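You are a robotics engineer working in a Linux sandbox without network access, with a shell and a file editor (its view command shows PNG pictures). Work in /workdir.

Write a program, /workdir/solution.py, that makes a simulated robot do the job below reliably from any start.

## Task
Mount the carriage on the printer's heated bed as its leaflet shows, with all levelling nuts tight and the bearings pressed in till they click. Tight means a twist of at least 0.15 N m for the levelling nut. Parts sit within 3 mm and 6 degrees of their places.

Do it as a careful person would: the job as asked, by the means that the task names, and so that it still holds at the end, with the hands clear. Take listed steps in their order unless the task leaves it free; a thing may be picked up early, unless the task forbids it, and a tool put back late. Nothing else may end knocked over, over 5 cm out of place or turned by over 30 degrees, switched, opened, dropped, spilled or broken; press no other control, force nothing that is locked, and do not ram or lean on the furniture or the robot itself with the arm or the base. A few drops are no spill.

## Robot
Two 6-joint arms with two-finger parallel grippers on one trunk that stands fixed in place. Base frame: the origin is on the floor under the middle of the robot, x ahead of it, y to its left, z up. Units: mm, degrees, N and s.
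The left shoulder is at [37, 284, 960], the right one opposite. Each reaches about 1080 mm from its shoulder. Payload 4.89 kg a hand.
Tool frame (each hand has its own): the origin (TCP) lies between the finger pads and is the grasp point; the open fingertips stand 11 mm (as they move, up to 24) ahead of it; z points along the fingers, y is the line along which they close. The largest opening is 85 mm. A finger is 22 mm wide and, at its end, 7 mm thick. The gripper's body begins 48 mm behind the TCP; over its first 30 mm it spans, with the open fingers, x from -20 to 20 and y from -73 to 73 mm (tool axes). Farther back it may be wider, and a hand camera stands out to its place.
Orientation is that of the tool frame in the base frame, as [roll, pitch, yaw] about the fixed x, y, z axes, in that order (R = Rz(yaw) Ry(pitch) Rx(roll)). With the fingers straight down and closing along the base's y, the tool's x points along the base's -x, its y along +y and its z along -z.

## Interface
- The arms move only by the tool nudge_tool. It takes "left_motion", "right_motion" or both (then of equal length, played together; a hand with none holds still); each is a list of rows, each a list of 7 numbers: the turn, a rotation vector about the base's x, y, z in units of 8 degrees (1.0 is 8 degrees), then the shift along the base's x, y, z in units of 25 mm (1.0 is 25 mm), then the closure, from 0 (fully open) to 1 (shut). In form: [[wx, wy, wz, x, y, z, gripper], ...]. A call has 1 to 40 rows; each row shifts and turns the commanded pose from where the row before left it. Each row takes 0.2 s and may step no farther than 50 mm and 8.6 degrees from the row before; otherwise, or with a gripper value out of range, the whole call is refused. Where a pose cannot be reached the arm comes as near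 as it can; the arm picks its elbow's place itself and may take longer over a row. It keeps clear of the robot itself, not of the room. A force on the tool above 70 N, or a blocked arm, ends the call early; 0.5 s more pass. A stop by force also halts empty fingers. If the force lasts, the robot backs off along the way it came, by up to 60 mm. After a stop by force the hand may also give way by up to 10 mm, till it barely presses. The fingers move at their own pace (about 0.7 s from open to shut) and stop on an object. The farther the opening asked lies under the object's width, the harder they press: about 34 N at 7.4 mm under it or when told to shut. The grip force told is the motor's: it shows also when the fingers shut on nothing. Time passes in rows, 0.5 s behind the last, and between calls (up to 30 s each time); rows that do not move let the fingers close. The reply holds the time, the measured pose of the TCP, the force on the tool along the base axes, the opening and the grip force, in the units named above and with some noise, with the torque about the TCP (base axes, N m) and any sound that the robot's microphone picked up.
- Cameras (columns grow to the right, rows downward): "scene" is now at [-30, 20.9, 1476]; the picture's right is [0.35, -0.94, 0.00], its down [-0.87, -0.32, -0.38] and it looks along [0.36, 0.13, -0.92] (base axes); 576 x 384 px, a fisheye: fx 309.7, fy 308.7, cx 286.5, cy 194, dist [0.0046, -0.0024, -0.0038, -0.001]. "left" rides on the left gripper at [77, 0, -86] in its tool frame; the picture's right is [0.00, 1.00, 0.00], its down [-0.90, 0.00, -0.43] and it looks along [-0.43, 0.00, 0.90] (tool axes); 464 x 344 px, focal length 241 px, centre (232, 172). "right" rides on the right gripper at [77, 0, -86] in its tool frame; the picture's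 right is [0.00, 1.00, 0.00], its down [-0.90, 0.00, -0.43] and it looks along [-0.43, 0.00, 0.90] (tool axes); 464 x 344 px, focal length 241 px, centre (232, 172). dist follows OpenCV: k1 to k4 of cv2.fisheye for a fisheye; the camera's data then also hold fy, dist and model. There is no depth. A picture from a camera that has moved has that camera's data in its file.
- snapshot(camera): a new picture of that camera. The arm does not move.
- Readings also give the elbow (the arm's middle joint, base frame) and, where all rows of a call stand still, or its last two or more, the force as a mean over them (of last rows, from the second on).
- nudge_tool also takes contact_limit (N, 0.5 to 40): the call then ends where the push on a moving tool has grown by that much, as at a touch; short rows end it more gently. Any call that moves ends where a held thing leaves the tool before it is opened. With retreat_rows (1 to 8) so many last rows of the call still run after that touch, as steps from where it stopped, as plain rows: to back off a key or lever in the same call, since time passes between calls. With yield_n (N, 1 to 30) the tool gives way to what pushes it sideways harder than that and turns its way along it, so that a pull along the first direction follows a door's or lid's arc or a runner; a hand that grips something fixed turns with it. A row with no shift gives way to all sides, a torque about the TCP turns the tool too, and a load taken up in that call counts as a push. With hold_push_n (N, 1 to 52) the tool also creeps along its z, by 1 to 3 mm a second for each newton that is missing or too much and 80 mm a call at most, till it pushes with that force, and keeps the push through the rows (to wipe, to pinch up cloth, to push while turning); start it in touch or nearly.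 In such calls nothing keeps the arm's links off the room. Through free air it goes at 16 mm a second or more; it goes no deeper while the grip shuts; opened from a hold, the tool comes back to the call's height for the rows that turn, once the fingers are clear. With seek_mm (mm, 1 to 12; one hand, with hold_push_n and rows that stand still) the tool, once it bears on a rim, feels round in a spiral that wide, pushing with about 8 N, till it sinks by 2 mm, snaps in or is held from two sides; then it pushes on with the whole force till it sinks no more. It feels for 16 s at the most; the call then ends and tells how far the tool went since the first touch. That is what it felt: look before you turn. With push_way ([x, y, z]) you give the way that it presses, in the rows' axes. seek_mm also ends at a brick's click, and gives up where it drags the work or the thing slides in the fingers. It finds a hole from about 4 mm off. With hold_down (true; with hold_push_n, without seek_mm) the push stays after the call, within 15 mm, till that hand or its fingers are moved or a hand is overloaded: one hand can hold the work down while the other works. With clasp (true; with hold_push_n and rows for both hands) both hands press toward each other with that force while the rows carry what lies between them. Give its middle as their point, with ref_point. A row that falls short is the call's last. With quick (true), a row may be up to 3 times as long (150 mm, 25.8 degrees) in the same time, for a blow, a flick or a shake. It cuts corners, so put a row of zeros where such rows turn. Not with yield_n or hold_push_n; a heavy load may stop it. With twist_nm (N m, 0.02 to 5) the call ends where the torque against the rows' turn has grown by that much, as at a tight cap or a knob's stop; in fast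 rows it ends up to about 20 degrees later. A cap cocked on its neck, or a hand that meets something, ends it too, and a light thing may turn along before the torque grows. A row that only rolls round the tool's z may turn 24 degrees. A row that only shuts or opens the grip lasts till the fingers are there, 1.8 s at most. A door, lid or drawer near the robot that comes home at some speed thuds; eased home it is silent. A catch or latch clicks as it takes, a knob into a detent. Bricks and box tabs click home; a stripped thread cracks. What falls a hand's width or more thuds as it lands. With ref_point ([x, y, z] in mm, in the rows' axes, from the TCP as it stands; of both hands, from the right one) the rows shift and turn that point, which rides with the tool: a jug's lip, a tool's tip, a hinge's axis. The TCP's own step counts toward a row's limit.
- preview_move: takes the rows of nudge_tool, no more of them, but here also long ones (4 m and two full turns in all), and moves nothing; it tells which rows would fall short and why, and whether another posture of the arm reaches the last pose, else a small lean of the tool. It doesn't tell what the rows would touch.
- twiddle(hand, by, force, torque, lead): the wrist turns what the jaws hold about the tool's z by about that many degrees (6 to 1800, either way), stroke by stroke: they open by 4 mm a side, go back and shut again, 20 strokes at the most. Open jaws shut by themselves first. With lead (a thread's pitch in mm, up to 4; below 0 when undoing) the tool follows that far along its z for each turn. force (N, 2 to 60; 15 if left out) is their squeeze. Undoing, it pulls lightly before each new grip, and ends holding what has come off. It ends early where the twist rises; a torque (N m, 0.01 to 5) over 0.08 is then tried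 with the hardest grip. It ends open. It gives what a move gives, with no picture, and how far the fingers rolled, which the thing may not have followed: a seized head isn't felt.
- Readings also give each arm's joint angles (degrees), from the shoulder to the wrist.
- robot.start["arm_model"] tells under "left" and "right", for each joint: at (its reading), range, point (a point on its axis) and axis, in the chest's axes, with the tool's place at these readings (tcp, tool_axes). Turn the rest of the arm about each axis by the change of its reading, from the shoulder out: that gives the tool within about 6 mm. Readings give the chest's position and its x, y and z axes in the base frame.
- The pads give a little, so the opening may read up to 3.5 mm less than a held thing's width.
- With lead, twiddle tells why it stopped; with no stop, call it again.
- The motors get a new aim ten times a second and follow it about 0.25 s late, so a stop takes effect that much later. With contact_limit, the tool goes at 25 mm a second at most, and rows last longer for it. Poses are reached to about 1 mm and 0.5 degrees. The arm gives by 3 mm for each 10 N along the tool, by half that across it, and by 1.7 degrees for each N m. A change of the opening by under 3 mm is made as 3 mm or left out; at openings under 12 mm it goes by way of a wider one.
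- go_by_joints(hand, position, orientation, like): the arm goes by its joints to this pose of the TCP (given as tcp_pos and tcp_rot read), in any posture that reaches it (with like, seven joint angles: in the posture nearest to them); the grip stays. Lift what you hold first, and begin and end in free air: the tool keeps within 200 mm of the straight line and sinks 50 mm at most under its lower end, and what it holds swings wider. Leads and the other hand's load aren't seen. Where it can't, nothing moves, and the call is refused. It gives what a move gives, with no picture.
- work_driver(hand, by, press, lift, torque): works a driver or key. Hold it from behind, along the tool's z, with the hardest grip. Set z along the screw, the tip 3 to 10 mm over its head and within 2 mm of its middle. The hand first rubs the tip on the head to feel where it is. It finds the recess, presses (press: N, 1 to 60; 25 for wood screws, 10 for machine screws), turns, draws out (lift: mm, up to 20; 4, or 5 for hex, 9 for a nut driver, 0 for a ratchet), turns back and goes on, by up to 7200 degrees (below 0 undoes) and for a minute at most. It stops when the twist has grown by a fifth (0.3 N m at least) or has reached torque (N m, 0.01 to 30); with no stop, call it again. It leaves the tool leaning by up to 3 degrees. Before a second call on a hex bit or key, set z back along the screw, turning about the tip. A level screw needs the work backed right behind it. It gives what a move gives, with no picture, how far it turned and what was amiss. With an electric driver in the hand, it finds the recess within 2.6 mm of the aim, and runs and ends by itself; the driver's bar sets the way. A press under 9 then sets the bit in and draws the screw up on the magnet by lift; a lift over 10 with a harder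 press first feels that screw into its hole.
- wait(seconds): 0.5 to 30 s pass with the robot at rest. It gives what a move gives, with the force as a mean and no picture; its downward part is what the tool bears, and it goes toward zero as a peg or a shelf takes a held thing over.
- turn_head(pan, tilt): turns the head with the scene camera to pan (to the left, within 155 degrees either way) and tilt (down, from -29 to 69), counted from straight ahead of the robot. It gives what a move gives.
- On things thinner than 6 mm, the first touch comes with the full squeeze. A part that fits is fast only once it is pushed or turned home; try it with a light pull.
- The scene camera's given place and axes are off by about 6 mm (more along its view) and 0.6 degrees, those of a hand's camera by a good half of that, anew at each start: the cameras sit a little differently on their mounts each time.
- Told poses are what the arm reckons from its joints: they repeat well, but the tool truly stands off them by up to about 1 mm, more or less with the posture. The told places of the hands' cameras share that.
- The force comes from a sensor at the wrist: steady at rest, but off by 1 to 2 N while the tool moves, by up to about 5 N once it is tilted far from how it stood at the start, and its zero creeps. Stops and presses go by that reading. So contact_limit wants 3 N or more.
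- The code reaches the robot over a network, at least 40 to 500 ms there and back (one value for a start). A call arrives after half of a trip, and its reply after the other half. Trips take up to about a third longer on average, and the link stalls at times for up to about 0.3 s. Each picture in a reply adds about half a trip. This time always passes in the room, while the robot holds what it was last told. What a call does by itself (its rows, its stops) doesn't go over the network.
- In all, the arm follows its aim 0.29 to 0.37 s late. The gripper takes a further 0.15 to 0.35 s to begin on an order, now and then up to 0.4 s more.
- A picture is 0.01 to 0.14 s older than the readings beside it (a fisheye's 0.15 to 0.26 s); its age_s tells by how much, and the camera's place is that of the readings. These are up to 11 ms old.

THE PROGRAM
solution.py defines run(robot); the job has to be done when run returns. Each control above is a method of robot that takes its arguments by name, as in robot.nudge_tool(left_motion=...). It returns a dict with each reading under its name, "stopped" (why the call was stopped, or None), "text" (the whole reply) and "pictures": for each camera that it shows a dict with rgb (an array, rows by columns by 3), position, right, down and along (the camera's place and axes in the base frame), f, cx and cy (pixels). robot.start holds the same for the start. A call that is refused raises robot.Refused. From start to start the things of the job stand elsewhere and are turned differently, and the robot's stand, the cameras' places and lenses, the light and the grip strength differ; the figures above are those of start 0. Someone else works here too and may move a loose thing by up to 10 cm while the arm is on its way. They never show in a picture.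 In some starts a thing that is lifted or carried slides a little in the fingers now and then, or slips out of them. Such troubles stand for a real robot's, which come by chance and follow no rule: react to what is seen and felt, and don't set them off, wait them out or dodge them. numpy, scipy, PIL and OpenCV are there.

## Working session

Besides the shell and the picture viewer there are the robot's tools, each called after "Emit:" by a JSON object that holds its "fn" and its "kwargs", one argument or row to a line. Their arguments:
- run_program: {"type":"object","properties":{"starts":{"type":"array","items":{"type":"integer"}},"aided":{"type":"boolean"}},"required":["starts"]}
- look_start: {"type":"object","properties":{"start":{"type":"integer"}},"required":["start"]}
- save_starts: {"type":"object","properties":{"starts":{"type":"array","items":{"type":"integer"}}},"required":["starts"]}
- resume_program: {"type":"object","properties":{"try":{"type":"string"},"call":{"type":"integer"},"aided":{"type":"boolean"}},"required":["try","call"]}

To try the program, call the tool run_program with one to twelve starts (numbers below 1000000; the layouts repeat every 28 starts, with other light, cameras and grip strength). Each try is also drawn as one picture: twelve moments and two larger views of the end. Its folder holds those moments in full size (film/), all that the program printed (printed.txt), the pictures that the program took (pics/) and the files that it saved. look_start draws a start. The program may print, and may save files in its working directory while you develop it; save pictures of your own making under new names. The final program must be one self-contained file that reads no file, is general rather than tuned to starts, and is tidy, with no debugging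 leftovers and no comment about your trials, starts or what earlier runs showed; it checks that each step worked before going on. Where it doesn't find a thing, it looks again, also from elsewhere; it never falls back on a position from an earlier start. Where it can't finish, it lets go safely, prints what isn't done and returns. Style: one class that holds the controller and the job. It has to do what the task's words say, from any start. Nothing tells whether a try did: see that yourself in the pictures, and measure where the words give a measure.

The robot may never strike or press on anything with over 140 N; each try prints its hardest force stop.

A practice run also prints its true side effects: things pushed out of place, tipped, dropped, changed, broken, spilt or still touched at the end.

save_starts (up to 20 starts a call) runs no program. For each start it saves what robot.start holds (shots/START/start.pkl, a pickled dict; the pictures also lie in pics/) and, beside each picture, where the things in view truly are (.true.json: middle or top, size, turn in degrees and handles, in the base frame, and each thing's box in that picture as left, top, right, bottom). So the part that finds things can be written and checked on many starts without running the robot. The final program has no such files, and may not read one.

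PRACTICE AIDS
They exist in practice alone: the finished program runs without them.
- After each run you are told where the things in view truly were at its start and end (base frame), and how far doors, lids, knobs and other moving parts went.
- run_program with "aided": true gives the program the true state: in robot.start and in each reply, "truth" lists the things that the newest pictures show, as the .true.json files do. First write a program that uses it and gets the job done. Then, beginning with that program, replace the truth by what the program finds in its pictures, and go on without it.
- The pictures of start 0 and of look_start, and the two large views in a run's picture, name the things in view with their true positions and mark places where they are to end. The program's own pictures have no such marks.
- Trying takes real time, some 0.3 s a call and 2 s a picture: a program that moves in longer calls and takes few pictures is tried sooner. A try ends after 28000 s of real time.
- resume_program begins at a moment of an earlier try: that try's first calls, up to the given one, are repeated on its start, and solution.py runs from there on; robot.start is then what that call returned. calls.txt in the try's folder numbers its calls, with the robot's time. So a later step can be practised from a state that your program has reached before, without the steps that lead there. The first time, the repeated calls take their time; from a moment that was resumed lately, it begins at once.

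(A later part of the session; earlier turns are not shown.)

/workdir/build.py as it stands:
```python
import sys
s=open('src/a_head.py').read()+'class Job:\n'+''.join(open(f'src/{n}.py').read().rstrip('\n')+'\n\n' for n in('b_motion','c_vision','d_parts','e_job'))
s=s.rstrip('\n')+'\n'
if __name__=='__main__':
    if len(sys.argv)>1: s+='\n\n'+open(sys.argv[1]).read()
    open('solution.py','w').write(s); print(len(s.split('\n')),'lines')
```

```bash
cd /workdir && sed -n 1,280p src/e_job.py
```

```text
    # ------------------------------------------------------------------ looking round

    def survey(self):
        """Finds the bed and the parts from high up, and from closer by if some are missing."""
        views = []
        self.opening = {hand: FULL_OPENING for hand in HANDS}
        self.move_together({hand: self.raised(hand, self.tool(hand), 310) for hand in HANDS})
        for x, y in ((820, 200), (620, 230), (400, 230)):
            self.move_together({hand: self.within_reach(hand, pose((x, y * SIDE[hand], self.table + 350)) @ DOWN)
                                for hand in HANDS})
            views += [self.look(hand) for hand in HANDS]
        self.find_bed(views)
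        if not self.calibrated:
            self.touch_bed()
            views += self.calibrate("left") + self.calibrate("right")
            self.calibrated = True
        self.find_things(views)
        if any(map(self.too_few, KINDS)):
            self.find_things(views + self.close_views())

    def close_views(self):
        """Views from low down, all over the bare bench."""
        views = []
        stations = GRID[20::80, 30::80][(self.depth_in(~self.bench) < 30)[20::80, 30::80]]
        for hand in HANDS:
            for station in stations[stations[:, 1] * SIDE[hand] > 0]:
                self.travel(hand, self.upright(hand, [*station, self.table + 190]))
                views.append(self.look(hand))
        return views

    def find_bed(self, views):
        found = None
        if not self.empty["carriage"]:
            found = self.search_carriage(views, self.table + BED_THICKNESS + PLATE_ON_BED)
        if found is None:
            found = self.search_bed(views)
        if found is None:
            raise RuntimeError("the heated bed is not in sight")
        position, yaw, _ = split(found)
        if self.bed is not None:
            yaw += 180 * (abs(wrap(yaw - split(self.bed)[1])) > 90)
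        self.bed = pose([*position[:2], self.table + BED_THICKNESS if self.calibrated else position[2]], yaw)

    def touch_bed(self):
        """Measures the bench's height by a touch on the bed."""
        hand = min(HANDS, key=lambda hand: self.posture(hand, self.bed @ DOWN)[0])
        level = self.bed[2, 3] + fingertip(0)
        self.opening[hand] = 0.0
        self.travel(hand, self.upright(hand, self.bed[:3, 3] + UP * TRAVEL_HEIGHT))
        self.feel(hand, level + 15, pace=5)
        if not self.feel(hand, level - 15, pace=1.5):
            raise RuntimeError("the fingers did not meet the bed")
        self.bed[2, 3] = self.height(hand) - fingertip(0)
        self.table = self.bed[2, 3] - BED_THICKNESS
        self.rise(hand)

    def calibrate(self, hand):
        views = []
        self.opening[hand] = FULL_OPENING
        for spin in (-80, 0, 80):
            self.travel(hand, self.upright(hand, self.bed[:3, 3] + 155 * UP, spin))
            views.append(self.look(hand))
        if self.fit_camera(hand, views) < 0.65:
            self.mount[hand] = self.told_mount[hand]
            raise RuntimeError(f"the {hand} camera's views of the bed do not agree")
        return views

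    def place(self, kind, index, bed=None):
        """The pose in which a part ends."""
        return (self.bed if bed is None else bed) @ pose(KINDS[kind].places[index], 90 * (kind == "bearing"))

    def fitted(self, *kinds):
        return [(kind, self.place(kind, index)) for kind in kinds
                for index in range(len(KINDS[kind].places)) if index not in self.empty[kind]]

    def in_hand(self):
        return [(self.held.kind, self.tool(self.held.hand) @ self.held.grip)] if self.held else []

    def locate_bed(self, view):
        view = self.without(view, self.fitted(*KINDS) + self.in_hand())
        bed, share, hits = self.fit_pose([view], self.bed_edge, self.bed, (20, 20, 0, 5, 0, 0), reaches=(14, 8, 4, 2, 2))
        if share < 0.65 or hits < 25:
            raise RuntimeError("the bed is not where it was")
        self.bed = bed

    def locate_carriage(self, views, guess, spread):
        rough = self.fit_pose(views, self.plate_edge, guess, spread, reaches=(14, 8, 4, 2))[0]
        fits = [self.fit_pose(views, self.carriage_edge(rough), rough @ pose(shift), spread, channel="steel",
                              reaches=(4, 3, 2, 2)) for shift in (0 * UP, *2 * CORNERS)]
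        carriage, share, hits = max(fits, key=lambda found: found[2])
        if share < 0.42 or hits < 35:
            raise RuntimeError("the carriage is not where it was")
        return carriage

    def inspect(self, hand, part, tool):
        """Measures a part's pose and tilt from both sides of the way to it."""
        views = []
        heights = self.obstacles()
        for side in (90, -90):
            stations = np.array([self.raised(hand, tool @ pose((0, side * share, -75))) for share in (1, 0.7, 0.4, 0)])
            costs = self.clash(stations, self.opening[hand], heights) + (0, 3, 10, 20)
            self.travel(hand, stations[np.argmin(costs + TOO_COSTLY * (abs(self.posture(hand, stations)[1]) > SPIN + 3))])
            views.append(self.look(hand))
        if part.kind == "carriage":
            part.pose = self.locate_carriage(views, part.pose, (20, 20, 5, 5, 3, 3))
            return
        position, yaw, _ = split(part.pose)
        found = []
        levels = np.unique(self.levels()[self.cell(position + 12 * CORNERS)])
        for level, (tilt, rest) in product(levels, KINDS[part.kind].rests.items()):
            guess = pose([*position[:2], self.table + level + rest], yaw)
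            seen, score = self.search_part(views, part.kind, tilt, guess, 20)
            found.append((score - 0.06 * (tilt != part.tilt), tilt, seen))
        score, tilt, seen = max(found, key=lambda entry: entry[0])
        if score < (0.45 if part.kind == "bearing" else 0.58):
            raise RuntimeError(f"there is no {part.kind} where one was seen")
        part.pose = self.fit_part(views, part.kind, tilt, seen, rise=2.0)[0]
        if part.pose[2, 3] < seen[2, 3] + 2:
            part.pose = self.fit_part(views, part.kind, tilt, seen)[0]
        part.tilt, part.doubt = tilt, 0.0

    # ------------------------------------------------------------------ taking and setting down

    def grip_costs(self, hand, options, poses, heights):
        """What each of these grips costs a hand, for a part at these poses."""
        tools = poses[..., None, :, :] @ options.tool
        costs = options.cost + self.strain(hand, tools @ pose((0, 0, -20)))
        for bump in self.bumps:
            alike = (abs(tools[..., :3, 1] @ bump[:3, 1]) > 0.9) & (tools[..., :3, 2] @ bump[:3, 2] > 0.95)
            costs += 60 * alike * (gap(tools[..., :3, 3], bump[:3, 3]) < 25)
        for width in set(options.width) if costs.min() < TOO_COSTLY else ():
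            chosen = options.width == width
            costs[..., chosen] += self.clash(tools[..., chosen, :, :], width + 14, heights)
        return costs

    def best_grip(self, hand, part, direct):
        """The cheapest way for a hand to take a part, directly or only to move it: cost and number."""
        costs = self.grip_costs(hand, GRIPS[part.kind, part.tilt, direct], part.pose, self.obstacles(but=part))
        return costs.min(), costs.argmin()

    @staticmethod
    def may_take(part, direct, cost):
        """A small part in a tight place is first moved into the open, by whichever grip fits there."""
        return cost < (TOO_COSTLY if part.kind == "carriage" else 40 if direct else 200)

    def reach_for(self, hand, tool):
        """Feels its way down to a grip; one that is blocked is avoided from then on."""
        before = self.within_reach(hand, tool @ pose((0, 0, -28)))
        self.travel(hand, before)
        if not self.feel(hand, before[2, 3], pace=5, force=8):
            self.settle(hand, before, 0.6)
            self.feel(hand, tool[2, 3], way=-tool[:3, 2], pace=3.5, force=5)
        if self.height(hand) > tool[2, 3] + 2.5:
            self.bumps.append(tool)
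            raise RuntimeError("the hand met something beside the part")

    def take(self, hand, part, direct):
        """Takes a part; tells whether it could still be taken that way after a close look."""
        tilt, options = part.tilt, GRIPS[part.kind, part.tilt, direct]
        self.misses.append(part.pose[:3, 3])
        number = self.best_grip(hand, part, direct)[1]
        for _ in range(2):
            guess = part.pose
            self.opening[hand] = options.width[number] + 14
            self.inspect(hand, part, guess @ options.tool[number])
            cost, number = self.best_grip(hand, part, direct)
            if part.tilt != tilt or not self.may_take(part, direct, cost):
                self.misses.pop()
                return False
            if gap(guess[:3, 3], part.pose[:3, 3]) < 15 and abs(guess[:3, 0] @ part.pose[:3, 0]) > 0.9:
                break
        tool, width = part.pose @ options.tool[number], options.width[number]
        self.opening[hand] = width + 14
        self.reach_for(hand, tool)
        self.set_fingers(width - 8, hand)
        if not width - 4 < self.width(hand) < width + (2 if direct else 9):
            raise RuntimeError(f"the fingers did not close on the {part.kind}")
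        # The pads bring the part to their middle and square it up.
        grip = options.grip[number].copy()
        grip[[0, 2], 3] = (np.linalg.inv(self.tool(hand)) @ part.pose)[[0, 2], 3]
        self.held = SimpleNamespace(hand=hand, kind=part.kind, tilt=int(options.tilt[number]), grip=grip, width=width,
                                    taken=self.tool(hand))
        self.parts = [other for other in self.parts if other is not part]
        self.misses.pop()
        return True

    def release(self, hand, room=14.0):
        """Opens the fingers a little and leaves what they held."""
        self.held = None
        self.set_fingers(min(max(self.width(hand) + room, self.opening[hand]), FULL_OPENING), hand)
        self.rise(hand)

    def set_down(self, tool):
        held = self.held
        self.travel(held.hand, tool)
        self.move(held.hand, self.within_reach(held.hand, shifted(tool, 35 * UP)), pace=20)
        self.feel(held.hand, tool[2, 3] + 8, pace=4)
        self.feel(held.hand, tool[2, 3] - 3, pace=1.2)
        position, yaw, _ = split(self.in_hand()[0][1])
        self.add_part(held.kind, pose(position, yaw), held.tilt)
        self.release(held.hand)

    def free_spots(self, hand, part, takers, keep_free):
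        """Some free places on the bench that the hand and one of the takers reach from above, with their costs."""
        room = self.depth_in(self.bench & (self.obstacles(but=part) == 0) & ~np.asarray(keep_free))[::3, ::3]
        spots = GRID[::3, ::3][room > 15]
        tools = shifted(np.tile(DOWN, (len(spots), 1, 1)), np.c_[spots, np.full(len(spots), self.table + 60)])
        stretch = np.maximum(self.posture(hand, tools)[0], np.min([self.posture(other, tools)[0] for other in takers], 0))
        costs = gap(spots, part.pose[:3, 3]) / 40 - np.minimum(room[room > 15], 45) + 2 * np.maximum(stretch - STRETCH + 20, 0)
        found, left = [], stretch < STRETCH - 5
        while left.any() and len(found) < 12:
            best = np.flatnonzero(left)[costs[left].argmin()]
            found.append((spots[best], costs[best]))
            left &= gap(spots, spots[best]) > 40
        if not found:
            raise RuntimeError(f"there is no room to set the {part.kind} down")
        return found

    def move_aside(self, hand, part, takers, direct=False, keep_free=False):
        """Moves a part, turning it if the grip is made for that, to where one of the takers can take it directly."""
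        spots, spot_costs = zip(*self.free_spots(hand, part, takers, keep_free))
        if not self.take(hand, part, direct):
            return
        held, heights = self.held, self.obstacles()
        rest = self.table + KINDS[held.kind].rests[held.tilt]
        places = np.array([[pose([*spot, rest], yaw) for spot in spots] for yaw in range(0, 360, 10)])
        tools = places @ np.linalg.inv(held.grip)
        turn = abs(self.posture(hand, tools)[1] - self.posture(hand, self.tool(hand))[1])
        later = [self.grip_costs(taker, GRIPS[held.kind, held.tilt, True], places, heights).min(-1) for taker in takers]
        costs = (self.strain(hand, tools) + self.clash(tools, held.width + 14, heights) + turn / 20 + spot_costs
                 + np.minimum(np.min(later, 0), 100) / 2)
        self.set_down(tools[np.unravel_index(costs.argmin(), costs.shape)])

    # ------------------------------------------------------------------ bringing the bed within reach

    def stretches(self, kind, index, hands, shifts=np.zeros(3)):
        """How far these hands must stretch to work at a part's place, with the bed shifted so."""
        above = self.place(kind, index)[:3, 3] * (1, 1, 0) + (self.table + TRAVEL_HEIGHT) * UP + shifts
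        tools = shifted(np.tile(DOWN, above.shape[:-1] + (1, 1)), above)
        return np.array([self.posture(hand, tools)[0] for hand in hands])

    def hardest_stretch(self, shifts=np.zeros(3)):
        """The greatest stretch that the rest of the job takes."""
        hands = dict.fromkeys(KINDS, HANDS)
        for part in self.parts:
            if part.kind == "carriage":
                hands["carriage"] = [min(HANDS, key=lambda hand: self.best_grip(hand, part, True)[0])]
        places = [(kind, index) for kind in KINDS for index in self.empty[kind]]
        places += [("nut", index) for index in self.unchecked_nuts]
        return np.max([self.stretches(kind, index, hands[kind], shifts).min(0) for kind, index in places], 0)

    def bring_bed_near(self):
        """Clears the way for the bed, or if it is clear, draws the bed nearer by its two near screws."""
        shifts = np.array([(x, y, 0) for x in range(-160, 1, 4) for y in range(-100, 101, 4)], float)
        shifts = shifts[self.hardest_stretch(shifts) < STRETCH - 12]
        if not len(shifts):
            raise RuntimeError("the bed is out of reach")
        rim = carry(self.bed, polygon_edge(CORNERS * (BED_HALF + 8))[:, 0]) + shifts[:, None]
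        costs = np.linalg.norm(shifts, axis=1) + 4 * (~self.bench[self.cell(rim)]).sum(1)
        small = [part for part in self.parts if part.kind != "carriage" and not part.doubt]
        in_way = []
        for part in small:
            local = (part.pose[:3, 3] - self.bed[:3, 3] - np.linspace(shifts / 4, shifts, 4)) @ self.bed[:3, :3]
            in_way.append((abs(local) < BED_HALF + KINDS[part.kind].width / 2 + 10)[..., :2].all(2).any(0))
        best = np.argmin(costs + 12 * np.sum(in_way, 0))
        blocking = [part for part, hit in zip(small, in_way) if hit[best]]
        if blocking:
            part = blocking[0]
            hand = min(HANDS, key=lambda hand: self.best_grip(hand, part, False)[0])
            self.move_aside(hand, part, [hand], keep_free=self.footprint(shifted(self.bed, shifts[best]), BED_HALF, 5))
        else:
            self.pull_bed(shifts[best])

    def pull_bed(self, shift):
        near = np.argsort(carry(self.bed, SCREWS)[:, 0])[:2]
        near = near[np.argsort(-carry(self.bed, SCREWS)[near, 1])]

        def pinches():
            screws = carry(self.bed, SCREWS[near]) + UP * (25 + fingertip(4))
            x, y, _ = screws[1] - screws[0]
```

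```bash
cd /workdir && sed -n 281,542p src/e_job.py; cat dev.py; cat spoil.py
```

```text
            return {hand: pose(screw, np.degrees(np.arctan2(y, x)) + 180 * (hand == "right")) @ DOWN
                    for hand, screw in zip(HANDS, screws)}

        self.opening = {hand: 48.0 for hand in HANDS}
        self.travel("left", pinches()["left"])
        self.locate_bed(self.look("left"))
        self.move_together({hand: self.raised(hand, tool) for hand, tool in pinches().items()})
        for hand, tool in pinches().items():
            if self.feel(hand, tool[2, 3], pace=5, force=6):
                raise RuntimeError("the fingers met something beside the bed's screw")
        self.set_fingers(0.0, *HANDS)
        if min(map(self.width, HANDS)) < 1.5:
            raise RuntimeError("the fingers did not close on the bed's screws")
        self.move_together({hand: shifted(self.tool(hand), shift) for hand in HANDS}, pace=5)
        self.bed = shifted(self.bed, shift)
        self.set_fingers(48.0, *HANDS)
        self.move_together({hand: self.raised(hand, self.tool(hand)) for hand in HANDS}, pace=20)
        self.locate_bed(self.look("left"))

    # ------------------------------------------------------------------ fitting the parts

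    def best_turn(self, hand, kind, index, grip):
        """The turn of a part at its place that suits the arm, with the camera outside the bed's corner."""
        turns = np.arange(0, 360, 180 if kind in ("carriage", "bearing") else 10)
        tools = self.place(kind, index) @ np.array([pose(yaw=turn) for turn in turns]) @ np.linalg.inv(grip)
        outward = tools[:, :3, 0] @ self.bed[:3, :3] @ KINDS[kind].places[index] / 100
        spin = self.posture(hand, tools)[1]
        costs = (TOO_COSTLY * (abs(spin) > SPIN - 6) + abs(spin - self.posture(hand, self.tool(hand))[1]) / 60
                 + self.clash(tools, 48, self.clutter) - 12 * outward)
        return pose(yaw=turns[costs.argmin()])

    def check_hold(self, view):
        """Measures anew how the part sits in the fingers."""
        held = self.held
        expected = view.tool @ held.grip
        if abs(self.width(held.hand) - held.width + 1) > 3:
            raise RuntimeError(f"the {held.kind} no longer sits rightly in the fingers")
        if held.kind == "carriage":
            held.grip = np.linalg.inv(view.tool) @ self.locate_carriage([view], expected, (5, 1, 3, 1, 1, 4))
        elif held.kind != "bearing":
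            edge = self.part_edge(held.kind, 0, expected, held=True)
            seen, share, _ = self.fit_pose([view], edge, expected, (5, 5, 0, 0, 0, 0), channel=KINDS[held.kind].channel,
                                           reaches=(10, 6, 3, 2), masked=False)
            if share > 0.2 and abs((seen - expected)[:3, 3] @ view.tool[:3, 0]) > (2.2 if held.kind == "nut" else 3.5):
                raise RuntimeError(f"the {held.kind} slid in the fingers")

    def aim(self, hand, kind, index, turn):
        """Looks at a part's place from above; gives the tool's pose that brings the held part there."""
        goal = self.place(kind, index) @ turn @ np.linalg.inv(self.held.grip)
        self.travel(hand, goal @ pose((55 * (kind == "carriage"), 0, 0)))
        view = self.look(hand)
        self.check_hold(view)
        if kind == "bearing":
            view = self.without(view, self.fitted("nut", "bearing") + self.in_hand())
            carriage = self.locate_carriage([view], self.place("carriage", 0), (20, 20, 0, 5, 0, 0))
            self.bed = shifted(carriage, -PLATE_ON_BED * UP)
        else:
            self.locate_bed(view)
        return self.place(kind, index) @ turn @ np.linalg.inv(self.held.grip)

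    def put_on(self, hand, kind, index):
        """Brings the held part onto its place; where it does not go, it is lifted and aimed anew."""
        shape = KINDS[kind]
        turn = self.best_turn(hand, kind, index, self.held.grip)
        if kind == "carriage":
            self.travel(hand, shifted(self.tool(hand), (self.bed[:3, 3] - self.tool(hand)[:3, 3]) * (1, 1, 0)))
        for offset in ((0, 0), (0, 0.8), (0, -0.8), (1.2, 0), (-1.2, 0)) if kind == "bearing" else ((0, 0), (0, 0)):
            goal = self.aim(hand, kind, index, turn) @ pose((*offset, 0))
            if kind == "carriage":
                self.settle(hand, shifted(goal, UP * (shape.entry + 6)), 0.6, arm=100)
            else:
                self.settle(hand, shifted(goal, UP * (shape.entry + 4)), 0.38)
            self.feel(hand, goal[2, 3] - 2)
            if (self.press_in if kind == "bearing" else self.seat)(hand, goal, goal[2, 3] + shape.slack):
                return
        raise RuntimeError(f"the {kind} does not go onto its place")

    def seat(self, hand, goal, height):
        """Feels round for the screw if the held part has stopped above that height; tells whether it is on."""
        if self.height(hand) > height:
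            self.play({hand: [self.row(hand)] * 5}, hold_push_n=8, seek_mm=4)
        if self.height(hand) > height:
            self.feel(hand, goal[2, 3] - 2)
        if self.height(hand) > height:
            return False
        self.bed = shifted(self.bed, (self.tool(hand) - goal)[:3, 3] * (1, 1, 0))
        return True

    def press_in(self, hand, goal, height):
        """Presses the held bearing home if it has sunk into its clip's mouth; tells whether it clicked."""
        for force, rise in ((12, 3.5), (28, 0), (38, 0)):
            if self.height(hand) < height + rise and not self.clicked():
                self.play({hand: [self.row(hand)] * 6}, hold_push_n=force)
        return self.clicked()

    def clicked(self):
        return "snap" in self.reading["text"] or "click" in self.reading["text"]

    def confirm(self, hand, kind, index):
        """Looks whether a part that the fingers have left sits at its place."""
        above = self.place(kind, index)[:3, 3] + TRAVEL_HEIGHT * UP
        if gap(self.tool(hand)[:3, 3], above) > 30:
            self.travel(hand, self.upright(hand, above))
        view = self.look(hand)
        self.locate_bed(view)
        place = self.place(kind, index)
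        if kind == "carriage":
            seen = self.locate_carriage([view], place, (20, 20, 3, 5, 2, 2))
            good = max(map(np.linalg.norm, split(np.linalg.inv(place) @ seen))) < 3
        else:
            seen, score = self.search_part([view], kind, 0, place, 5)
            good = score > 0.5 and gap(seen[:3, 3], place[:3, 3]) < 3
        self.unconfirmed = None
        if not good:
            self.empty[kind].append(index)
            raise RuntimeError(f"the {kind} does not sit at its place")

    def regrip_nut(self, hand, height, spin):
        """Lets go of the nut, rolls back to that spin and grips it again; gives the twist of the free hand."""
        self.opening[hand] = KINDS["nut"].width + 10
        roll = spin - self.posture(hand, self.tool(hand))[1]
        count = int(abs(roll) / 24) + 1
        self.play({hand: [self.row(hand)] + [self.row(hand, turn=UP * roll / count)] * count})
        zero = self.twist(hand)
        rows = [self.row(hand, shift=UP * (height - self.height(hand)))]
        self.opening[hand] = KINDS["nut"].width - 8
        self.play({hand: rows + [self.row(hand)] * 2})
        if abs(self.width(hand) - KINDS["nut"].width + 1) > 3:
            raise RuntimeError("the fingers lost the nut")
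        return zero

    def nip_up(self, hand, zero):
        """Turns the nut in small steps while bearing down on it; gives the greatest twist that it took."""
        self.play({hand: [self.row(hand, shift=-1.5 * UP)] * 2})
        twists = []
        while max(twists, default=0) < TIGHT_AIM and sum(twist > 0.12 for twist in twists) < 7 and len(twists) < 18:
            self.play({hand: [self.row(hand, turn=-3 * UP)]})
            twists.append(self.twist(hand) - zero)
            if len(twists) > 4 and max(twists[-2:]) < 0.06:
                break
        return max(twists)

    def tighten(self, hand, index, run_down):
        """Runs the gripped nut down its screw stroke by stroke, if it isn't down yet, and tightens it."""
        height = self.place("nut", index)[2, 3] + KINDS["nut"].tips + fingertip(KINDS["nut"].width) + 0.5
        turned = 0.0 if run_down else 1800.0
        while turned < 4500:
            if run_down:
                spin = self.posture(hand, self.tool(hand))[1]
                count = int((spin + SPIN) / (24 if turned < 1600 else 12)) + 1
                rows = [self.row(hand, shift=-1.2 * UP)] + [self.row(hand, turn=-UP * (spin + SPIN) / count)] * count
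                run_down = not self.play({hand: rows}, twist_nm=0.08)
                turned += spin - self.posture(hand, self.tool(hand))[1]
            spin = SPIN if run_down else max(self.posture(hand, self.tool(hand))[1], 70 - SPIN)
            zero = self.regrip_nut(hand, height, spin)
            if not run_down:
                if self.nip_up(hand, zero) >= TIGHT:
                    self.release(hand, 10)
                    return
                run_down = True
                turned += 100
        raise RuntimeError("the nut does not come tight")

    def check_nut(self, index):
        """Goes back to a nut that is on its screw and makes sure that it is tight."""
        hand = HANDS[self.stretches("nut", index, HANDS).argmin()]
        grip = np.linalg.inv(GRIPS["nut", 0, True].tool[0])
        turn = self.best_turn(hand, "nut", index, grip) @ np.linalg.inv(grip)
        self.opening[hand] = KINDS["nut"].width + 14
        self.travel(hand, self.place("nut", index) @ turn)
        self.locate_bed(self.look(hand))
        tool = self.place("nut", index) @ turn
        self.settle(hand, shifted(tool, 20 * UP), 0.7)
        if self.feel(hand, tool[2, 3] + 0.5, pace=4, force=6):
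            raise RuntimeError("the fingers met something beside the nut")
        self.tighten(hand, index, run_down=False)
        self.unchecked_nuts.remove(index)

    def fit_next(self, kind):
        """Fits one part of this kind, or brings one to where a hand that reaches its place can take it."""
        takers = {index: [hand for hand, stretch in zip(HANDS, self.stretches(kind, index, HANDS)) if stretch < STRETCH]
                  for index in self.empty[kind]}
        index = min(takers, key=lambda index: len(takers[index]))
        choices = []
        for part, hand in product([part for part in self.parts if part.kind == kind], HANDS):
            fallen = part.tilt != RIGHT_TILT[kind]
            for direct in [True] * (fallen or hand in takers[index]) + [False] * (kind != "carriage"):
                cost = self.best_grip(hand, part, direct)[0]
                if self.may_take(part, direct, cost):
                    cost += 25 * (not direct) + 30 * fallen + self.doubt(part)
                    choices.append((cost, hand, part, direct, fallen))
        if not choices:
            raise RuntimeError(f"no {kind} is in sight and within reach")
        _, hand, part, direct, fallen = min(choices, key=lambda choice: choice[0])
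        if fallen or not direct:
            self.move_aside(hand, part, takers[index], direct)
        elif self.take(hand, part, direct):
            self.put_on(hand, kind, index)
            self.empty[kind].remove(index)
            if kind == "nut":
                self.held = None
                self.unchecked_nuts.append(index)
                self.tighten(hand, index, run_down=True)
            else:
                self.release(hand, 8 if kind == "bearing" else 14)
            if kind in ("spacer", "carriage"):
                self.unconfirmed = (hand, kind, index)

    # ------------------------------------------------------------------ the job

    def undone(self):
        words = [f"{len(places)} x {kind} not fitted" for kind, places in self.empty.items() if places]
        return words + [f"{len(self.unchecked_nuts)} x nut not known to be tight"] * bool(self.unchecked_nuts)

    def step(self):
        """Does the next thing that the leaflet asks for."""
        if self.unconfirmed:
            self.confirm(*self.unconfirmed)
        elif self.hardest_stretch() >= STRETCH - 3:
            self.bring_bed_near()
        elif self.unchecked_nuts and not self.empty["nut"]:
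            self.check_nut(self.unchecked_nuts[0])
        else:
            self.fit_next(next(kind for kind in KINDS if self.empty[kind]))

    def let_go(self):
        """Puts back what is held, frees the fingers and lifts both hands."""
        if self.held and self.width(self.held.hand) > self.opening[self.held.hand] + 2:
            try:
                self.set_down(self.held.taken)
            except RuntimeError as trouble:
                print(f"While setting the part down: {trouble}")
        for hand in HANDS:
            if self.height(hand) < self.table + TRAVEL_HEIGHT - 10:
                self.release(hand, 8)
        self.held = None

    def work(self):
        troubles, sure = 0, False
        for _ in range(120):
            if not self.undone() or troubles > 20:
                break
            try:
                if not sure:
                    self.let_go()
                    self.survey()
                    sure = True
                self.step()
            except (RuntimeError, self.robot.Refused) as trouble:
                print(f"Looking again: {trouble}")
                troubles, sure = troubles + 1, False
        try:
            self.let_go()
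            for hand in HANDS:
                self.park(hand)
        except (RuntimeError, self.robot.Refused) as trouble:
            print(f"The hands could not be taken away: {trouble}")
        print("Not done: " + ", ".join(self.undone()) if self.undone() else "The carriage is mounted.")


def run(robot):
    Job(robot).work()
import sys, time, pickle, traceback
np.set_printoptions(precision=1, suppress=True, linewidth=200)
NAMES = {'linear bearing': 'bearing', 'levelling nut': 'nut', 'silicone spacer': 'spacer', 'bed carriage': 'carriage', 'heated bed': 'bed'}
def P(m):
    p, y, l = split(m); return '%s y%.1f l%s' % (p, y, l)
class Dev(Job):
    def __init__(s, robot):
        super().__init__(robot); s.f = open('dev.txt', 'w'); s.T = []; s.V = []; s.t0 = time.time(); s.n = 0; s.seq = []
    def note(s, *a):
        print('%.0f' % s.reading['time'], *a, file=s.f, flush=True)
    def who(s, k=2):
        f = sys._getframe(k); out = []
        while f and len(out) < 3 and f.f_code.co_name != 'work':
            if f.f_code.co_name[0] != '<' and (not out or out[-1] != f.f_code.co_name): out.append(f.f_code.co_name)
            f = f.f_back
        return '<'.join(out)
    def true(s, kind, p):
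        c = [t for t in s.T if NAMES.get(t['name']) == kind]
        if not c: return ''
        t = min(c, key=lambda t: gap(t['centre'], p[:3, 3]))
        return 'TRUE d%s z%s y%s t%s' % (p[:2, 3] - t['centre'][:2], t['foot_top_z'], t['yaw'], t['tilt'])
    def play(s, rows, **o):
        try: return super().play(rows, **o)
        finally:
            r = s.reading
            for h in rows:
                s.note('  .', s.who(), h[0], len(rows[h]), o or '', r[h + '_tcp_pos'], r[h + '_tcp_rot'], 'w', r[h + '_grip_width'], 'F', r[h + '_force'], 'T', r[h + '_wrist_torque'],
                       (r['stopped'] or '')[:110], [x for x in r['text'].split('\n') if 'heard' in x] or '')
    def look(s, hand):
        s.reading = s.robot.wait(seconds=0.5)
        r = s.robot.snapshot(camera=hand); s.T = r.get('truth', []); pic = r['pictures'][hand]
        s.V.append(dict(tag=s.who(), hand=hand, tool=s.tool(hand), w=s.width(hand), f=pic['f'], cx=pic['cx'], cy=pic['cy'], truth=s.T, time=s.reading['time'],
                        mount=dict(s.mount), rim=dict(s.rim), told=s.told_mount, table=s.table, bed=s.bed, held=s.held and dict(vars(s.held)), empty={k: list(v) for k, v in s.empty.items()},
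                        parts=[dict(vars(p)) for p in s.parts]))
        s.note('LOOK', len(s.V) - 1, s.who())
        return s.make_view(hand, pic, s.tool(hand), s.width(hand))
    def fit_pose(s, views, edge, guess, spread, **o):
        r = super().fit_pose(views, edge, guess, spread, **o); w = s.who()
        if 'search_' not in w and 'coloured' not in w and not isinstance(o.get('reaches'), list) and o.get('reaches') != (4, 3, 2, 2): s.note('  fit', w, 'from', guess[:3, 3], 'to', P(r[0]), 'share %.2f hits %.0f' % r[1:])
        return r
    def search_part(s, views, kind, tilt, guess, reach):
        r = super().search_part(views, kind, tilt, guess, reach); s.note('  search', kind, tilt, P(r[0]), '%.2f' % r[1]); return r
    def inspect(s, hand, part, tool):
        super().inspect(hand, part, tool); s.note('INSPECTED', part.kind, P(part.pose), s.true(part.kind, part.pose), 'TILT', part.tilt)
    def locate_bed(s, view):
        super().locate_bed(view); s.note('BED', P(s.bed), s.true('bed', s.bed))
    def locate_carriage(s, views, guess, spread):
        r = super().locate_carriage(views, guess, spread); s.note('CARRIAGE', P(r), s.true('carriage', r)); return r
    def fit_camera(s, hand, views):
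        r = super().fit_camera(hand, views); s.note('CAL', hand, '%.2f' % r, P(np.linalg.inv(s.told_mount[hand]) @ s.mount[hand]), 'table %.1f' % s.table, s.true('bed', s.bed)); return r
    def find_things(s, views):
        super().find_things(views); s.note('THINGS bed', P(s.bed), *['%s%s%s' % (p.kind[0], p.pose[:2, 3].round().astype(int), '?%.0f' % p.doubt if p.doubt else '') for p in s.parts])
    def take(s, hand, part, final):
        c, n = s.best_grip(hand, part, final); t = part.pose @ GRIPS[part.kind, part.tilt, final].tool[n]
        s.seq.append('%s%s%s' % (hand[0].upper(), part.kind[0], ('' if final else '~%d' % round(np.linalg.norm(split(t @ DOWN)[2]))) + ('^%d' % part.tilt) * int(part.tilt != RIGHT_TILT[part.kind])))
        s.note('TAKE', s.seq[-1], P(part.pose), 'cost %.0f' % c); return super().take(hand, part, final)
    def settle(s, hand, goal, tolerance, arm=20.0):
        super().settle(hand, goal, tolerance, arm); s.note('SETTLED', goal[:3, 3], 'err', s.tool(hand)[:2, 3] - goal[:2, 3])
    def pull_bed(s, shift):
        s.seq.append('PULL%d,%d' % tuple(shift[:2])); s.note(s.seq[-1]); super().pull_bed(shift)
    def nip_up(s, hand, zero):
        r = super().nip_up(hand, zero); s.note('NIP %.2f zero %.2f' % (r, zero)); s.seq.append('%.2f' % r); return r
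    def step(s):
        try: super().step()
        except RuntimeError as e:
            s.note('TROUBLE', e); s.seq.append('!'); s.n += 1
            print('t%.0f' % s.reading['time'], end=' ')
            if s.n > MOST: raise KeyError(str(e))
            raise
Main = Dev
def run(robot):
    j = Main(robot)
    try: j.work()
    except Exception: print(traceback.format_exc(limit=-3)[-600:])
    finally:
        pickle.dump(j.V, open('views.pkl', 'wb')); print(*j.seq, 'sim %.0f real %.0f' % (j.reading['time'], time.time() - j.t0))
MOST = 9
def custom(kind, yaws, r0, r1, tilt, flip=0):
    width = 2 * KINDS[kind].radius; found = []
    for yaw, (side, lean) in product(yaws, ((90, 35), (-90, 55))):
        a = np.radians(lean)
        tool = pose((0, r1 - 11 * np.cos(a), 1.5 - r0 + 11 * np.sin(a)), side, (lean, 0)) @ DOWN @ pose((0, 0, -fingertip(width)))
        found.append((pose(yaw=yaw) @ tool, np.linalg.inv(tool) @ pose(lean=(90, 0)) @ pose(yaw=flip), tilt, width, 0.0))
    return SimpleNamespace(**dict(zip(("tool", "grip", "tilt", "width", "cost"), map(np.array, zip(*found)))))
class Spoil(Dev):
    def __init__(s, robot):
        super().__init__(robot); rng = np.random.default_rng(int(abs(sum(robot.start['left_tcp_pos'])) * 10) + int(robot.start['pictures']['left']['f'] * 100))
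        s.rng = rng; s.plan = {k: rng.choice(v) for k, v in PLAN.items()}; print(*s.plan.values()); s.home = None
    def free_spots(s, hand, part, takers, keep_free):
        f = super().free_spots(hand, part, takers, keep_free)
        return f if s.home is None else f + [(s.home, f[0][1] - 30)]
    def turn(s, part, options):
        key = part.kind, part.tilt, True; old = GRIPS[key]; GRIPS[key] = options
        try:
            c, hand = min((s.best_grip(h, part, True)[0], h) for h in HANDS)
            if c > 30: return False
            s.home = part.pose[:2, 3].copy(); s.move_aside(hand, part, HANDS, True); return part is not s.parts[-1]
        finally: GRIPS[key] = old; s.home = None
    def fit_next(s, kind):
        how = s.plan.get(kind)
        if how in ('flip', 'edge', 'stand') and len(s.empty[kind]) <= 3:
            for part in [p for p in s.parts if p.kind == kind and not p.doubt]:
                if s.turn(part, custom('nut', range(0, 360, 15), 9, 16.6, 90, 180) if kind == 'nut' else custom('bearing', (0, 180), 7.5, 12, 180)):
                    del s.plan[kind]
                    if how == 'flip': s.turn(s.parts[-1], custom('nut', (180,), 16.6, 5, 180))
                    s.seq.append('<%s>' % how); raise RuntimeError('spoiled ' + how)
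        super().fit_next(kind)
    def put_on(s, hand, kind, index):
        how = s.plan.get(kind)
        if how in ('here', 'bed') and len(s.empty[kind]) <= 3:
            del s.plan[kind]; s.rise(hand); t = s.tool(hand)
            if how == 'bed':
                p = carry(s.bed, s.rng.uniform(-1, 1, 3) * BED_HALF); t = s.upright(hand, [*p[:2], s.table + 100]); s.travel(hand, t)
            ts = np.array([t @ pose(lean=(0, a)) for a in (45, -35, 25, -25, 0)])
            s.move(hand, ts[np.argmin(s.strain(hand, ts) + np.arange(5) * 20)], 20)
            s.release(hand); s.seq.append('<%s>' % how); raise RuntimeError('dropped ' + how)
        super().put_on(hand, kind, index)
Main = Spoil
MOST = 11
PLAN = dict(spacer=['here', 'here', 'bed'], nut=['flip', 'flip', 'edge', 'bed'], bearing=['stand', 'stand', 'here'])
```

```bash
cd /workdir && cat mock.py | head -80; (time timeout 500 python3 mock.py 44 28) 2>&1 | tail -20
```

```text
from vt import *
import copy,traceback
D=logs(); M_=pickle.load(open('cal.pkl','rb'))
N={'linear bearing':'bearing','levelling nut':'nut','silicone spacer':'spacer','bed carriage':'carriage'}
class Rob:
    Refused=ValueError
    def __init__(s,T):
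        s.T=T; s.p={h:pose((400,300*SIDE[h],1020))@DOWN for h in HANDS}; s.w={h:85. for h in HANDS}; s.t=0; s.worst={}; s.job=None
        s.start=s.rd(); s.start['pictures']={}
        for h in HANDS:
            c=s.p[h]@M; s.start['pictures'][h]=dict(position=c[:3,3],right=c[:3,0],down=c[:3,1],along=c[:3,2])
    def rd(s):
        r=dict(stopped=None,text='snap',time=s.t)
        for h in HANDS:
            r[h+'_tcp_pos']=list(s.p[h][:3,3]); r[h+'_tcp_rot']=list(Rotation.from_matrix(s.p[h][:3,:3]).as_euler('xyz',degrees=True))
            r[h+'_grip_width']=s.w[h]+(7 if s.w[h]<17 or 25<s.w[h]<26.1 else 0); r[h+'_wrist_torque']=[0,0,0]
        return r
    def note(s,k,v): s.worst[k]=max(s.worst.get(k,-1e9),round(float(v),1))
    def nudge_tool(s,**k):
        for h in HANDS:
            rows=k.get(h+'_motion',[]); assert len(rows)<=40
            for r in rows:
                r=np.array(r); assert np.linalg.norm(r[3:6])<=2.0 and (np.linalg.norm(r[:3])*8<=8.6 or (not r[[0,1,3,4,5]].any() and abs(r[2])<=3)),r
                s.p[h]=s.p[h].copy(); s.p[h][:3,:3]=Rotation.from_rotvec(r[:3]*8,degrees=True).as_matrix()@s.p[h][:3,:3]; s.p[h][:3,3]+=25*r[3:6]; s.w[h]=85*(1-r[6])
                st,sp,wr=Job.posture(h,s.p[h]); s.note("wrist",740-wr); s.note('stretch',st); s.note('spin',abs(sp))
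                P=carry(s.p[h],hand_outline(s.w[h]))
                if s.job.held and s.job.held.kind=='carriage' and s.job.held.hand==h: P=np.r_[P,carry(s.p[h]@s.job.held.grip,CORNERS*PLATE_HALF-4*UP)]
                s.note('table',740-P[:,2].min())
                for t in s.T:
                    if 'leaflet' in t['name']:
                        yaw=t['yaw']; L=(P-t['centre'])@pose(yaw=yaw)[:3,:3]
                        ax=0 if t['size'][0]<t['size'][1] else 1
                        sg=np.sign(np.array(t['centre'])@pose(yaw=yaw)[:3,ax]); d=L[:,ax]*sg+t['size'][ax]/2-(P[:,2]-740)*0.5
                        lv=np.minimum.reduce([d,t['size'][1-ax]/2-abs(L[:,1-ax]),1005-P[:,2]]).max(); s.note('leaflet',lv); lv>-3 and s.job.log.append('!%.0f@%s'%(lv,sys._getframe(2).f_code.co_name))
        s.t+=0.9+0.2*max(len(k.get(h+'_motion',[])) for h in HANDS)
        return s.rd()
    def wait(s,seconds): s.t+=.9; return s.rd()
class Mock(Job):
    def look(s,h): s.robot.t+=1.5
    def survey(s):
        if s.calibrated: raise KeyError('resurvey')
        s.calibrated=True; s.mount,s.bed,_=copy.deepcopy(M_[s.s]); s.find_things(views(s,D[s.s][0],['A','B','cal']))
        if any(map(s.too_few,KINDS)):
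            s.log.append('CLOSE'); s.find_things(views(s,D[s.s][0],['A','B','cal','fine']))
        for p in s.parts:
            t=min((t for t in s.robot.T if N.get(t['name'])==p.kind),key=lambda t:gap(t['centre'],p.pose[:3,3])); e=gap(t['centre'],p.pose[:3,3])
            ey=wrap(split(p.pose)[1]-t['yaw']-90,180)*(p.kind=='bearing')
            if e>7 or p.doubt or abs(ey)>18: s.log.append('[%s e%.0f y%.0f d%.0f]'%(p.kind[0],e,ey,p.doubt))
    def search_part(s,*a): raise TypeError
    def inspect(s,h,part,tool):
        p=part.pose
        try: Job.inspect(s,h,part,tool)
        except (TypeError,AttributeError): pass
        part.pose=p
    def locate_bed(s,v): pass
    def locate_carriage(s,v,g,sp): return g
    def without(s,v,t): return v
    def check_hold(s,v): pass
    def confirm(s,*a): s.unconfirmed=None
    def tighten(s,h,i,run_down): s.robot.t+=70 if run_down else 6; s.release(h)
    def take(s,h,part,final):
        c,n=s.best_grip(h,part,final); t=part.pose@GRIPS[part.kind,part.tilt,final].tool[n]
        s.log.append('%s%s%s'%(h[0].upper(),part.kind[0],'' if final else '~%d'%round(np.linalg.norm(split(t@DOWN)[2])))+('(%.0f)'%c if c>15 else ''))
        return Job.take(s,h,part,final)
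    def set_down(s,t):
        Job.set_down(s,t); p=s.parts.pop(); p.pose[2,3]+=3; s.log.append('room%.0f'%s.depth_in(s.bench&(s.obstacles()==0))[s.cell(p.pose[:3,3])]); s.parts.append(p)
    def pull_bed(s,sh): s.log.append('PULL%d,%d'%tuple(sh[:2])); Job.pull_bed(s,sh)
for s in ([int(a) for a in sys.argv[1:]] or D) if __name__=='__main__' else []:
    r=Rob(D[s][1]); j=Mock(r); r.job=j; j.s=s; j.log=[]; t0=time.time()
    try: j.work()
    except Exception: traceback.print_exc(limit=-2)
    print(s%28,' '.join(j.log),r.worst,'t%.0f cpu%.0f'%(r.t,time.time()-t0),flush=True)
The carriage is mounted.
16 [b e3 y29 d0] [b e4 y-21 d0] [b e3 y-23 d0] Rs~0 room46 Ls~0 room46 Rs~0 room39 Lb~0 room46 PULL-116,-32 Ls Rs Rs Ls Lc Ln Rn Rn Rn~15 room45 Ln Lb Rb Rb Rb~25(23) room43 Rb {'wrist': -206.0, 'stretch': 811.7, 'spin': 129.9, 'table': 0.5, 'leaflet': -28.4} t1042 cpu44
The carriage is mounted.
0 [b e2 y-26 d0] PULL-12,-8 Rs Ls Ls Rs Lc Rn Rn~0 room48 Ln Rn Rn Lb Rb Rb Rb {'wrist': -267.0, 'stretch': 807.9, 'spin': 155.8, 'table': -0.8, 'leaflet': -21.6} t867 cpu33

real	1m18.618s
user	1m17.573s
sys	0m0.762s
```

```bash
cd /workdir && cat t38.py; cat t34.py
```

```text
from mock import *
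# planner smoke test with fallen parts
for s in [int(a) for a in sys.argv[1:]]:
    r=Rob(D[s][1]); 
    class M2(Mock):
        def survey(m):
            Mock.survey(m); rng=np.random.default_rng(s); m.empty['carriage']=[]; m.parts=[p for p in m.parts if p.kind!='carriage']
            for p in m.parts:
                p.tilt=max(KINDS[p.kind].rests); p.pose=pose([*p.pose[:2,3],740+KINDS[p.kind].rests[p.tilt]],rng.uniform(0,360))
        def take(m,h,part,final):
            r=Mock.take(m,h,part,final); m.log[-1]+='^%d'%part.tilt*int(part.tilt!=RIGHT_TILT[part.kind]); return r
        def set_down(m,t): Job.set_down(m,t); m.parts[-1].pose[2,3]+=3
    j=M2(r); r.job=j; j.s=s; j.log=[]; t0=time.time()
    try: j.work()
    except Exception: traceback.print_exc(limit=-2)
    print(s%28,' '.join(j.log),r.worst,'t%.0f cpu%.0f'%(r.t,time.time()-t0),flush=True)
from rv import *
import time
ALL=['026_start%d'%s for s in range(84,96)] if len(sys.argv)<2 else sys.argv[1:]
res={}
for name in ALL:
    R=Run(name); L=open(R.dir+'/dev.txt').read().split('\n'); n=None
    import re
    for l in L:
        m=re.match(r'\d+ LOOK (\d+) inspect',l)
        if m: n=int(m[1])
        m=re.match(r'\d+ INSPECTED (spacer|nut|bearing) \[(.*?)\]',l)
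        if not m: continue
        kind=m[1]; p=np.array(m[2].split(),float); j=R.job(n); vs=[R.view(n-1),R.view(n)]
        T=[t for t in R.V[n]['truth']+R.V[n-1]['truth'] if NAMES.get(t['name'])==kind and gap(t['centre'],p)<15]
        if not T:
            print('none',name,n,kind,p,{tilt:round(j.search_part(vs,kind,tilt,pose([p[0]+4,p[1]-5,j.table+rest]),18)[1],2) for tilt,rest in KINDS[kind].rests.items()}); continue
        t=min(T,key=lambda t:gap(t['centre'],p))
        tt=int(round(t['tilt']/90)*90); 
        if kind=='bearing': tt=90 if tt%180==0 else 180
        if kind=='spacer': tt%=180
        sc={}
        for tilt,rest in KINDS[kind].rests.items():
            s,score=j.search_part(vs,kind,tilt,pose([p[0]+4,p[1]-5,j.table+rest]),18); sc[tilt]=score
            if tilt==tt:
                f=j.fit_part(vs,kind,tilt,s)[0]; e=gap(f[:3,3],t['centre']); e0=gap(f[:3,3],p)
        res.setdefault((kind,tt),[]).append([sc[tt],max(v for k,v in sc.items() if k!=tt),e,e0,int(name[-2:]),n])
for k,v in res.items():
    v=np.array(v); d=v[:,0]-v[:,1]; print(k,len(v),'score',np.percentile(v[:,0],[0,10,50]),'other',np.percentile(v[:,1],[50,90,100]),'margin',np.percentile(d,[0,10,50]),'err',np.percentile(v[:,2],[50,100]),np.percentile(v[:,3],[50,100]),'worst',v[d.argmin(),4:],v[v[:,0].argmin(),4:])
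```

```bash
cd /workdir && (timeout 550 python3 t38.py 28 2>&1 | tail -5) & (cd /workdir && timeout 550 python3 t34.py 026_start84 026_start85 026_start86 026_start88 027_start96 027_start98 027_start102 2>&1 | tail -20); wait
```

```text
none 027_start96 148 nut [ 762.2 -240.7  745.1] {0: np.float64(0.54), 90: np.float64(0.56), 180: np.float64(0.98)}
none 027_start96 150 nut [ 701.2 -235.8  749.1] {0: np.float64(0.97), 90: np.float64(0.55), 180: np.float64(0.66)}
none 027_start96 152 nut [ 667.1 -232.4  749.1] {0: np.float64(0.97), 90: np.float64(0.59), 180: np.float64(0.65)}
none 027_start96 155 nut [ 762.2 -240.8  745.1] {0: np.float64(0.63), 90: np.float64(0.41), 180: np.float64(0.91)}
('spacer', 0) 39 score [0.92 0.94 0.95] other [0.61 0.64 0.67] margin [0.31 0.32 0.35] err [0.55 1.91] [0.07 0.29] worst [86. 29.] [84. 19.]
('nut', 0) 37 score [0.48 0.95 0.97] other [0.67 0.73 0.76] margin [0.05 0.25 0.29] err [ 0.62 16.7 ] [ 0.07 17.25] worst [98. 93.] [98. 93.]
('bearing', 90) 45 score [0.51 0.6  0.71] other [0.15 0.19 0.21] margin [0.35 0.45 0.56] err [0.85 1.79] [0.09 2.24] worst [  2. 100.] [  2. 100.]
('spacer', 90) 6 score [0.76 0.77 0.85] other [0.42 0.48 0.51] margin [0.25 0.31 0.44] err [0.68 1.03] [0.1 0.2] worst [ 2. 51.] [ 2. 51.]
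('nut', 90) 2 score [0.91 0.91 0.92] other [0.31 0.35 0.36] margin [0.57 0.58 0.61] err [2.19 2.7 ] [0.04 0.07] worst [ 96. 157.] [ 96. 140.]
The carriage is mounted.
0 [b e2 y-26 d0] PULL-12,-8 Rs^90 Rs Rs^90 Ls Rs^90 Rs Ls^90 Ls Rn^180 Ln^180 Ln^90 Rn Rn^180 Ln^90 Ln Rn^90 Rn Rn^180 Rn^90 Rn Rb^180 Lb Rb^180 Lb Rb^180 Rb Rb^180 Rb {'wrist': -158.3, 'stretch': 808.0, 'spin': 159.1, 'table': 3.5, 'leaflet': -19.1} t1369 cpu68
```

```bash
cd /workdir && ls runs | tail -22; grep -h -B2 "left the tool" runs/02[4-7]_*/dev.txt | cut -c1-210 | head -70
```

```text
024_start64
025_start64
026_start84
026_start85
026_start86
026_start87
026_start88
026_start89
026_start90
026_start91
026_start92
026_start93
026_start94
026_start95
027_start100
027_start101
027_start102
027_start103
027_start96
027_start97
027_start98
027_start99
1044   . set_fingers<take<fit_next l 2  [646.5, -190.3, 769.3] [-179.9, -0.1, 91.4] w 24.1 F [0.4, 0.8, 0.2] T [-0.12, 0.07, -0.02]  
1046   . move<rise<cross l 4  [646.4, -190.3, 839.7] [-179.9, -0.1, 91.4] w 24.1 F [0.6, 1.6, -0.2] T [-0.24, 0.09, -0.05]  
1048   . cross<travel<aim l 12  [719.8, -71.6, 838.9] [179.7, -0.2, 141.2] w 16.1 F [0.5, 0.8, -0.3] T [-0.14, 0.04, -0.02] stopped in row 7 (left hand): the held thing left the tool; the commanded pose is now 
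1048 TROUBLE stopped in row 7 (left hand): the held thing left the tool; the commanded pose is now the measured one
--
303   . feel<take<fit_next l 9 {'contact_limit': 5} [675.2, 186.1, 767.5] [-179.9, 0.2, 134.7] w 29.2 F [-0.1, -0.4, 0.2] T [0.05, 0.0, -0.01]  
305   . set_fingers<take<fit_next l 2  [675.3, 186.1, 767.6] [-179.9, 0.2, 134.7] w 14.4 F [-0.2, 0.0, -0.2] T [-0.01, -0.02, 0.0]  
307   . move<rise<cross l 4  [675.4, 186.1, 839.0] [-179.8, 0.1, 134.7] w 7.4 F [0.0, 0.0, -0.7] T [0.01, 0.0, -0.02] stopped in row 4 (left hand): the held thing left the tool; the commanded pose is now the me
307 TROUBLE stopped in row 4 (left hand): the held thing left the tool; the commanded pose is now the measured one
--
736 TROUBLE the spacer slid in the fingers
740   . cross<travel<set_down l 9  [651.8, 193.3, 840.1] [179.9, 0.1, 165.6] w 13.7 F [0.4, 0.1, -0.2] T [-0.01, 0.06, -0.02]  
741   . move<set_down<let_go l 2  [651.1, 193.2, 803.2] [179.9, 0.1, 165.1] w 7.0 F [-0.2, -0.2, 0.4] T [0.02, -0.02, -0.01] stopped in row 2 (left hand): the held thing left the tool; the commanded pose is now
--
607   . feel<take<fit_next l 8 {'contact_limit': 5} [773.9, -40.4, 767.5] [179.9, 0.5, 140.0] w 47.5 F [-0.9, 0.4, 0.6] T [-0.07, -0.12, -0.01]  
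609   . set_fingers<take<fit_next l 2  [773.9, -40.5, 767.7] [179.8, 0.5, 140.0] w 33.3 F [-0.5, 0.4, 0.8] T [-0.06, -0.07, 0.0]  
610   . move<rise<cross l 4  [773.6, -40.8, 835.1] [179.8, 0.7, 140.0] w 26.4 F [-0.6, -0.1, 0.0] T [0.02, -0.03, -0.03] stopped in row 4 (left hand): the held thing left the tool; the commanded pose is now the
610 TROUBLE stopped in row 4 (left hand): the held thing left the tool; the commanded pose is now the measured one
--
527   . set_fingers<take<move_aside r 2  [754.3, -263.0, 766.2] [179.7, 34.9, 179.9] w 33.5 F [-0.8, -0.2, -1.2] T [-0.01, -0.18, 0.03]  
529   . move<rise<cross r 4  [754.3, -263.0, 839.3] [179.7, 34.9, 179.9] w 33.5 F [-0.6, -0.1, -1.3] T [-0.02, -0.15, -0.01]  
533   . cross<travel<set_down r 19  [762.3, -248.1, 839.0] [-161.4, -42.7, -119.6] w 25.7 F [-1.4, -0.6, 0.1] T [0.06, -0.12, 0.12] stopped in row 17 (right hand): the held thing left the tool; the commanded po
533 TROUBLE stopped in row 17 (right hand): the held thing left the tool; the commanded pose is now the measured one
--
579   . set_fingers<take<move_aside l 2  [676.5, -249.6, 767.3] [179.9, 34.5, 120.0] w 33.2 F [0.4, -0.9, -0.3] T [0.13, 0.05, 0.01]  
581   . move<rise<cross l 4  [676.3, -249.3, 838.9] [-180.0, 34.5, 120.0] w 33.2 F [0.5, -1.3, -1.1] T [0.14, 0.02, 0.02]  
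583   . cross<travel<set_down l 22  [681.2, -245.5, 838.2] [-145.4, 11.6, 166.3] w 22.0 F [0.7, -0.7, -0.2] T [0.09, 0.11, -0.07] stopped in row 8 (left hand): the held thing left the tool; the commanded pose i
583 TROUBLE stopped in row 8 (left hand): the held thing left the tool; the commanded pose is now the measured one
--
1319   . feel<take<fit_next r 9 {'contact_limit': 5} [639.2, -143.0, 768.0] [179.7, 0.2, 170.7] w 38.1 F [0.4, -0.5, 0.3] T [0.05, 0.07, 0.02]  
1322   . set_fingers<take<fit_next r 2  [639.2, -142.9, 768.2] [179.7, 0.2, 170.7] w 24.5 F [0.6, -0.8, 0.4] T [0.1, 0.11, 0.02]  
1323   . move<rise<cross r 4  [638.9, -142.6, 832.0] [179.7, 0.0, 170.7] w 16.1 F [0.6, -0.4, 0.4] T [0.05, 0.11, 0.01] stopped in row 4 (right hand): the held thing left the tool; the commanded pose is now the
1323 TROUBLE stopped in row 4 (right hand): the held thing left the tool; the commanded pose is now the measured one
--
319   . set_fingers<take<fit_next l 2  [658.0, 189.1, 768.9] [-179.7, 0.0, 120.3] w 13.9 F [0.0, -0.3, -0.8] T [0.06, -0.01, 0.01]  
321   . move<rise<cross l 4  [658.5, 189.2, 840.1] [-179.6, 0.0, 120.3] w 13.9 F [-0.7, 0.0, -1.2] T [0.02, -0.1, 0.0]  
322   . cross<travel<aim l 3  [721.5, 87.6, 839.7] [179.7, -0.1, 136.2] w 7.9 F [-0.2, 0.7, 0.3] T [-0.1, -0.02, 0.02] stopped in row 3 (left hand): the held thing left the tool; the commanded pose is now the m
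322 TROUBLE stopped in row 3 (left hand): the held thing left the tool; the commanded pose is now the measured one
--
1895   . move<rise<cross r 4  [933.3, -67.5, 839.6] [-180.0, 10.1, -147.9] w 14.8 F [-0.1, -0.5, -0.4] T [0.07, -0.01, -0.01]  
1897   . cross<travel<set_down r 5  [766.2, -166.5, 840.8] [179.9, 10.0, -149.7] w 14.8 F [-0.3, -0.8, 0.4] T [0.09, -0.03, 0.0]  
1898   . move<set_down<move_aside r 2  [766.9, -167.1, 803.4] [-179.9, 10.0, -150.1] w 7.9 F [-0.1, -0.6, 0.1] T [0.09, -0.01, 0.0] stopped in row 2 (right hand): the held thing left the tool; the commanded pos
1898 TROUBLE stopped in row 2 (right hand): the held thing left the tool; the commanded pose is now the measured one
```

```bash
cd /workdir && sed -i "s/^PLAN = .*/PLAN = dict(spacer=['here', 'here', 'bed'], nut=['edge', 'here', 'bed', 'no'], bearing=['stand', 'stand', 'here'])/" spoil.py && cat dev.py spoil.py > dev2.py && python3 build.py dev2.py && python3 -c "import solution"
```

```text
1525 lines
```

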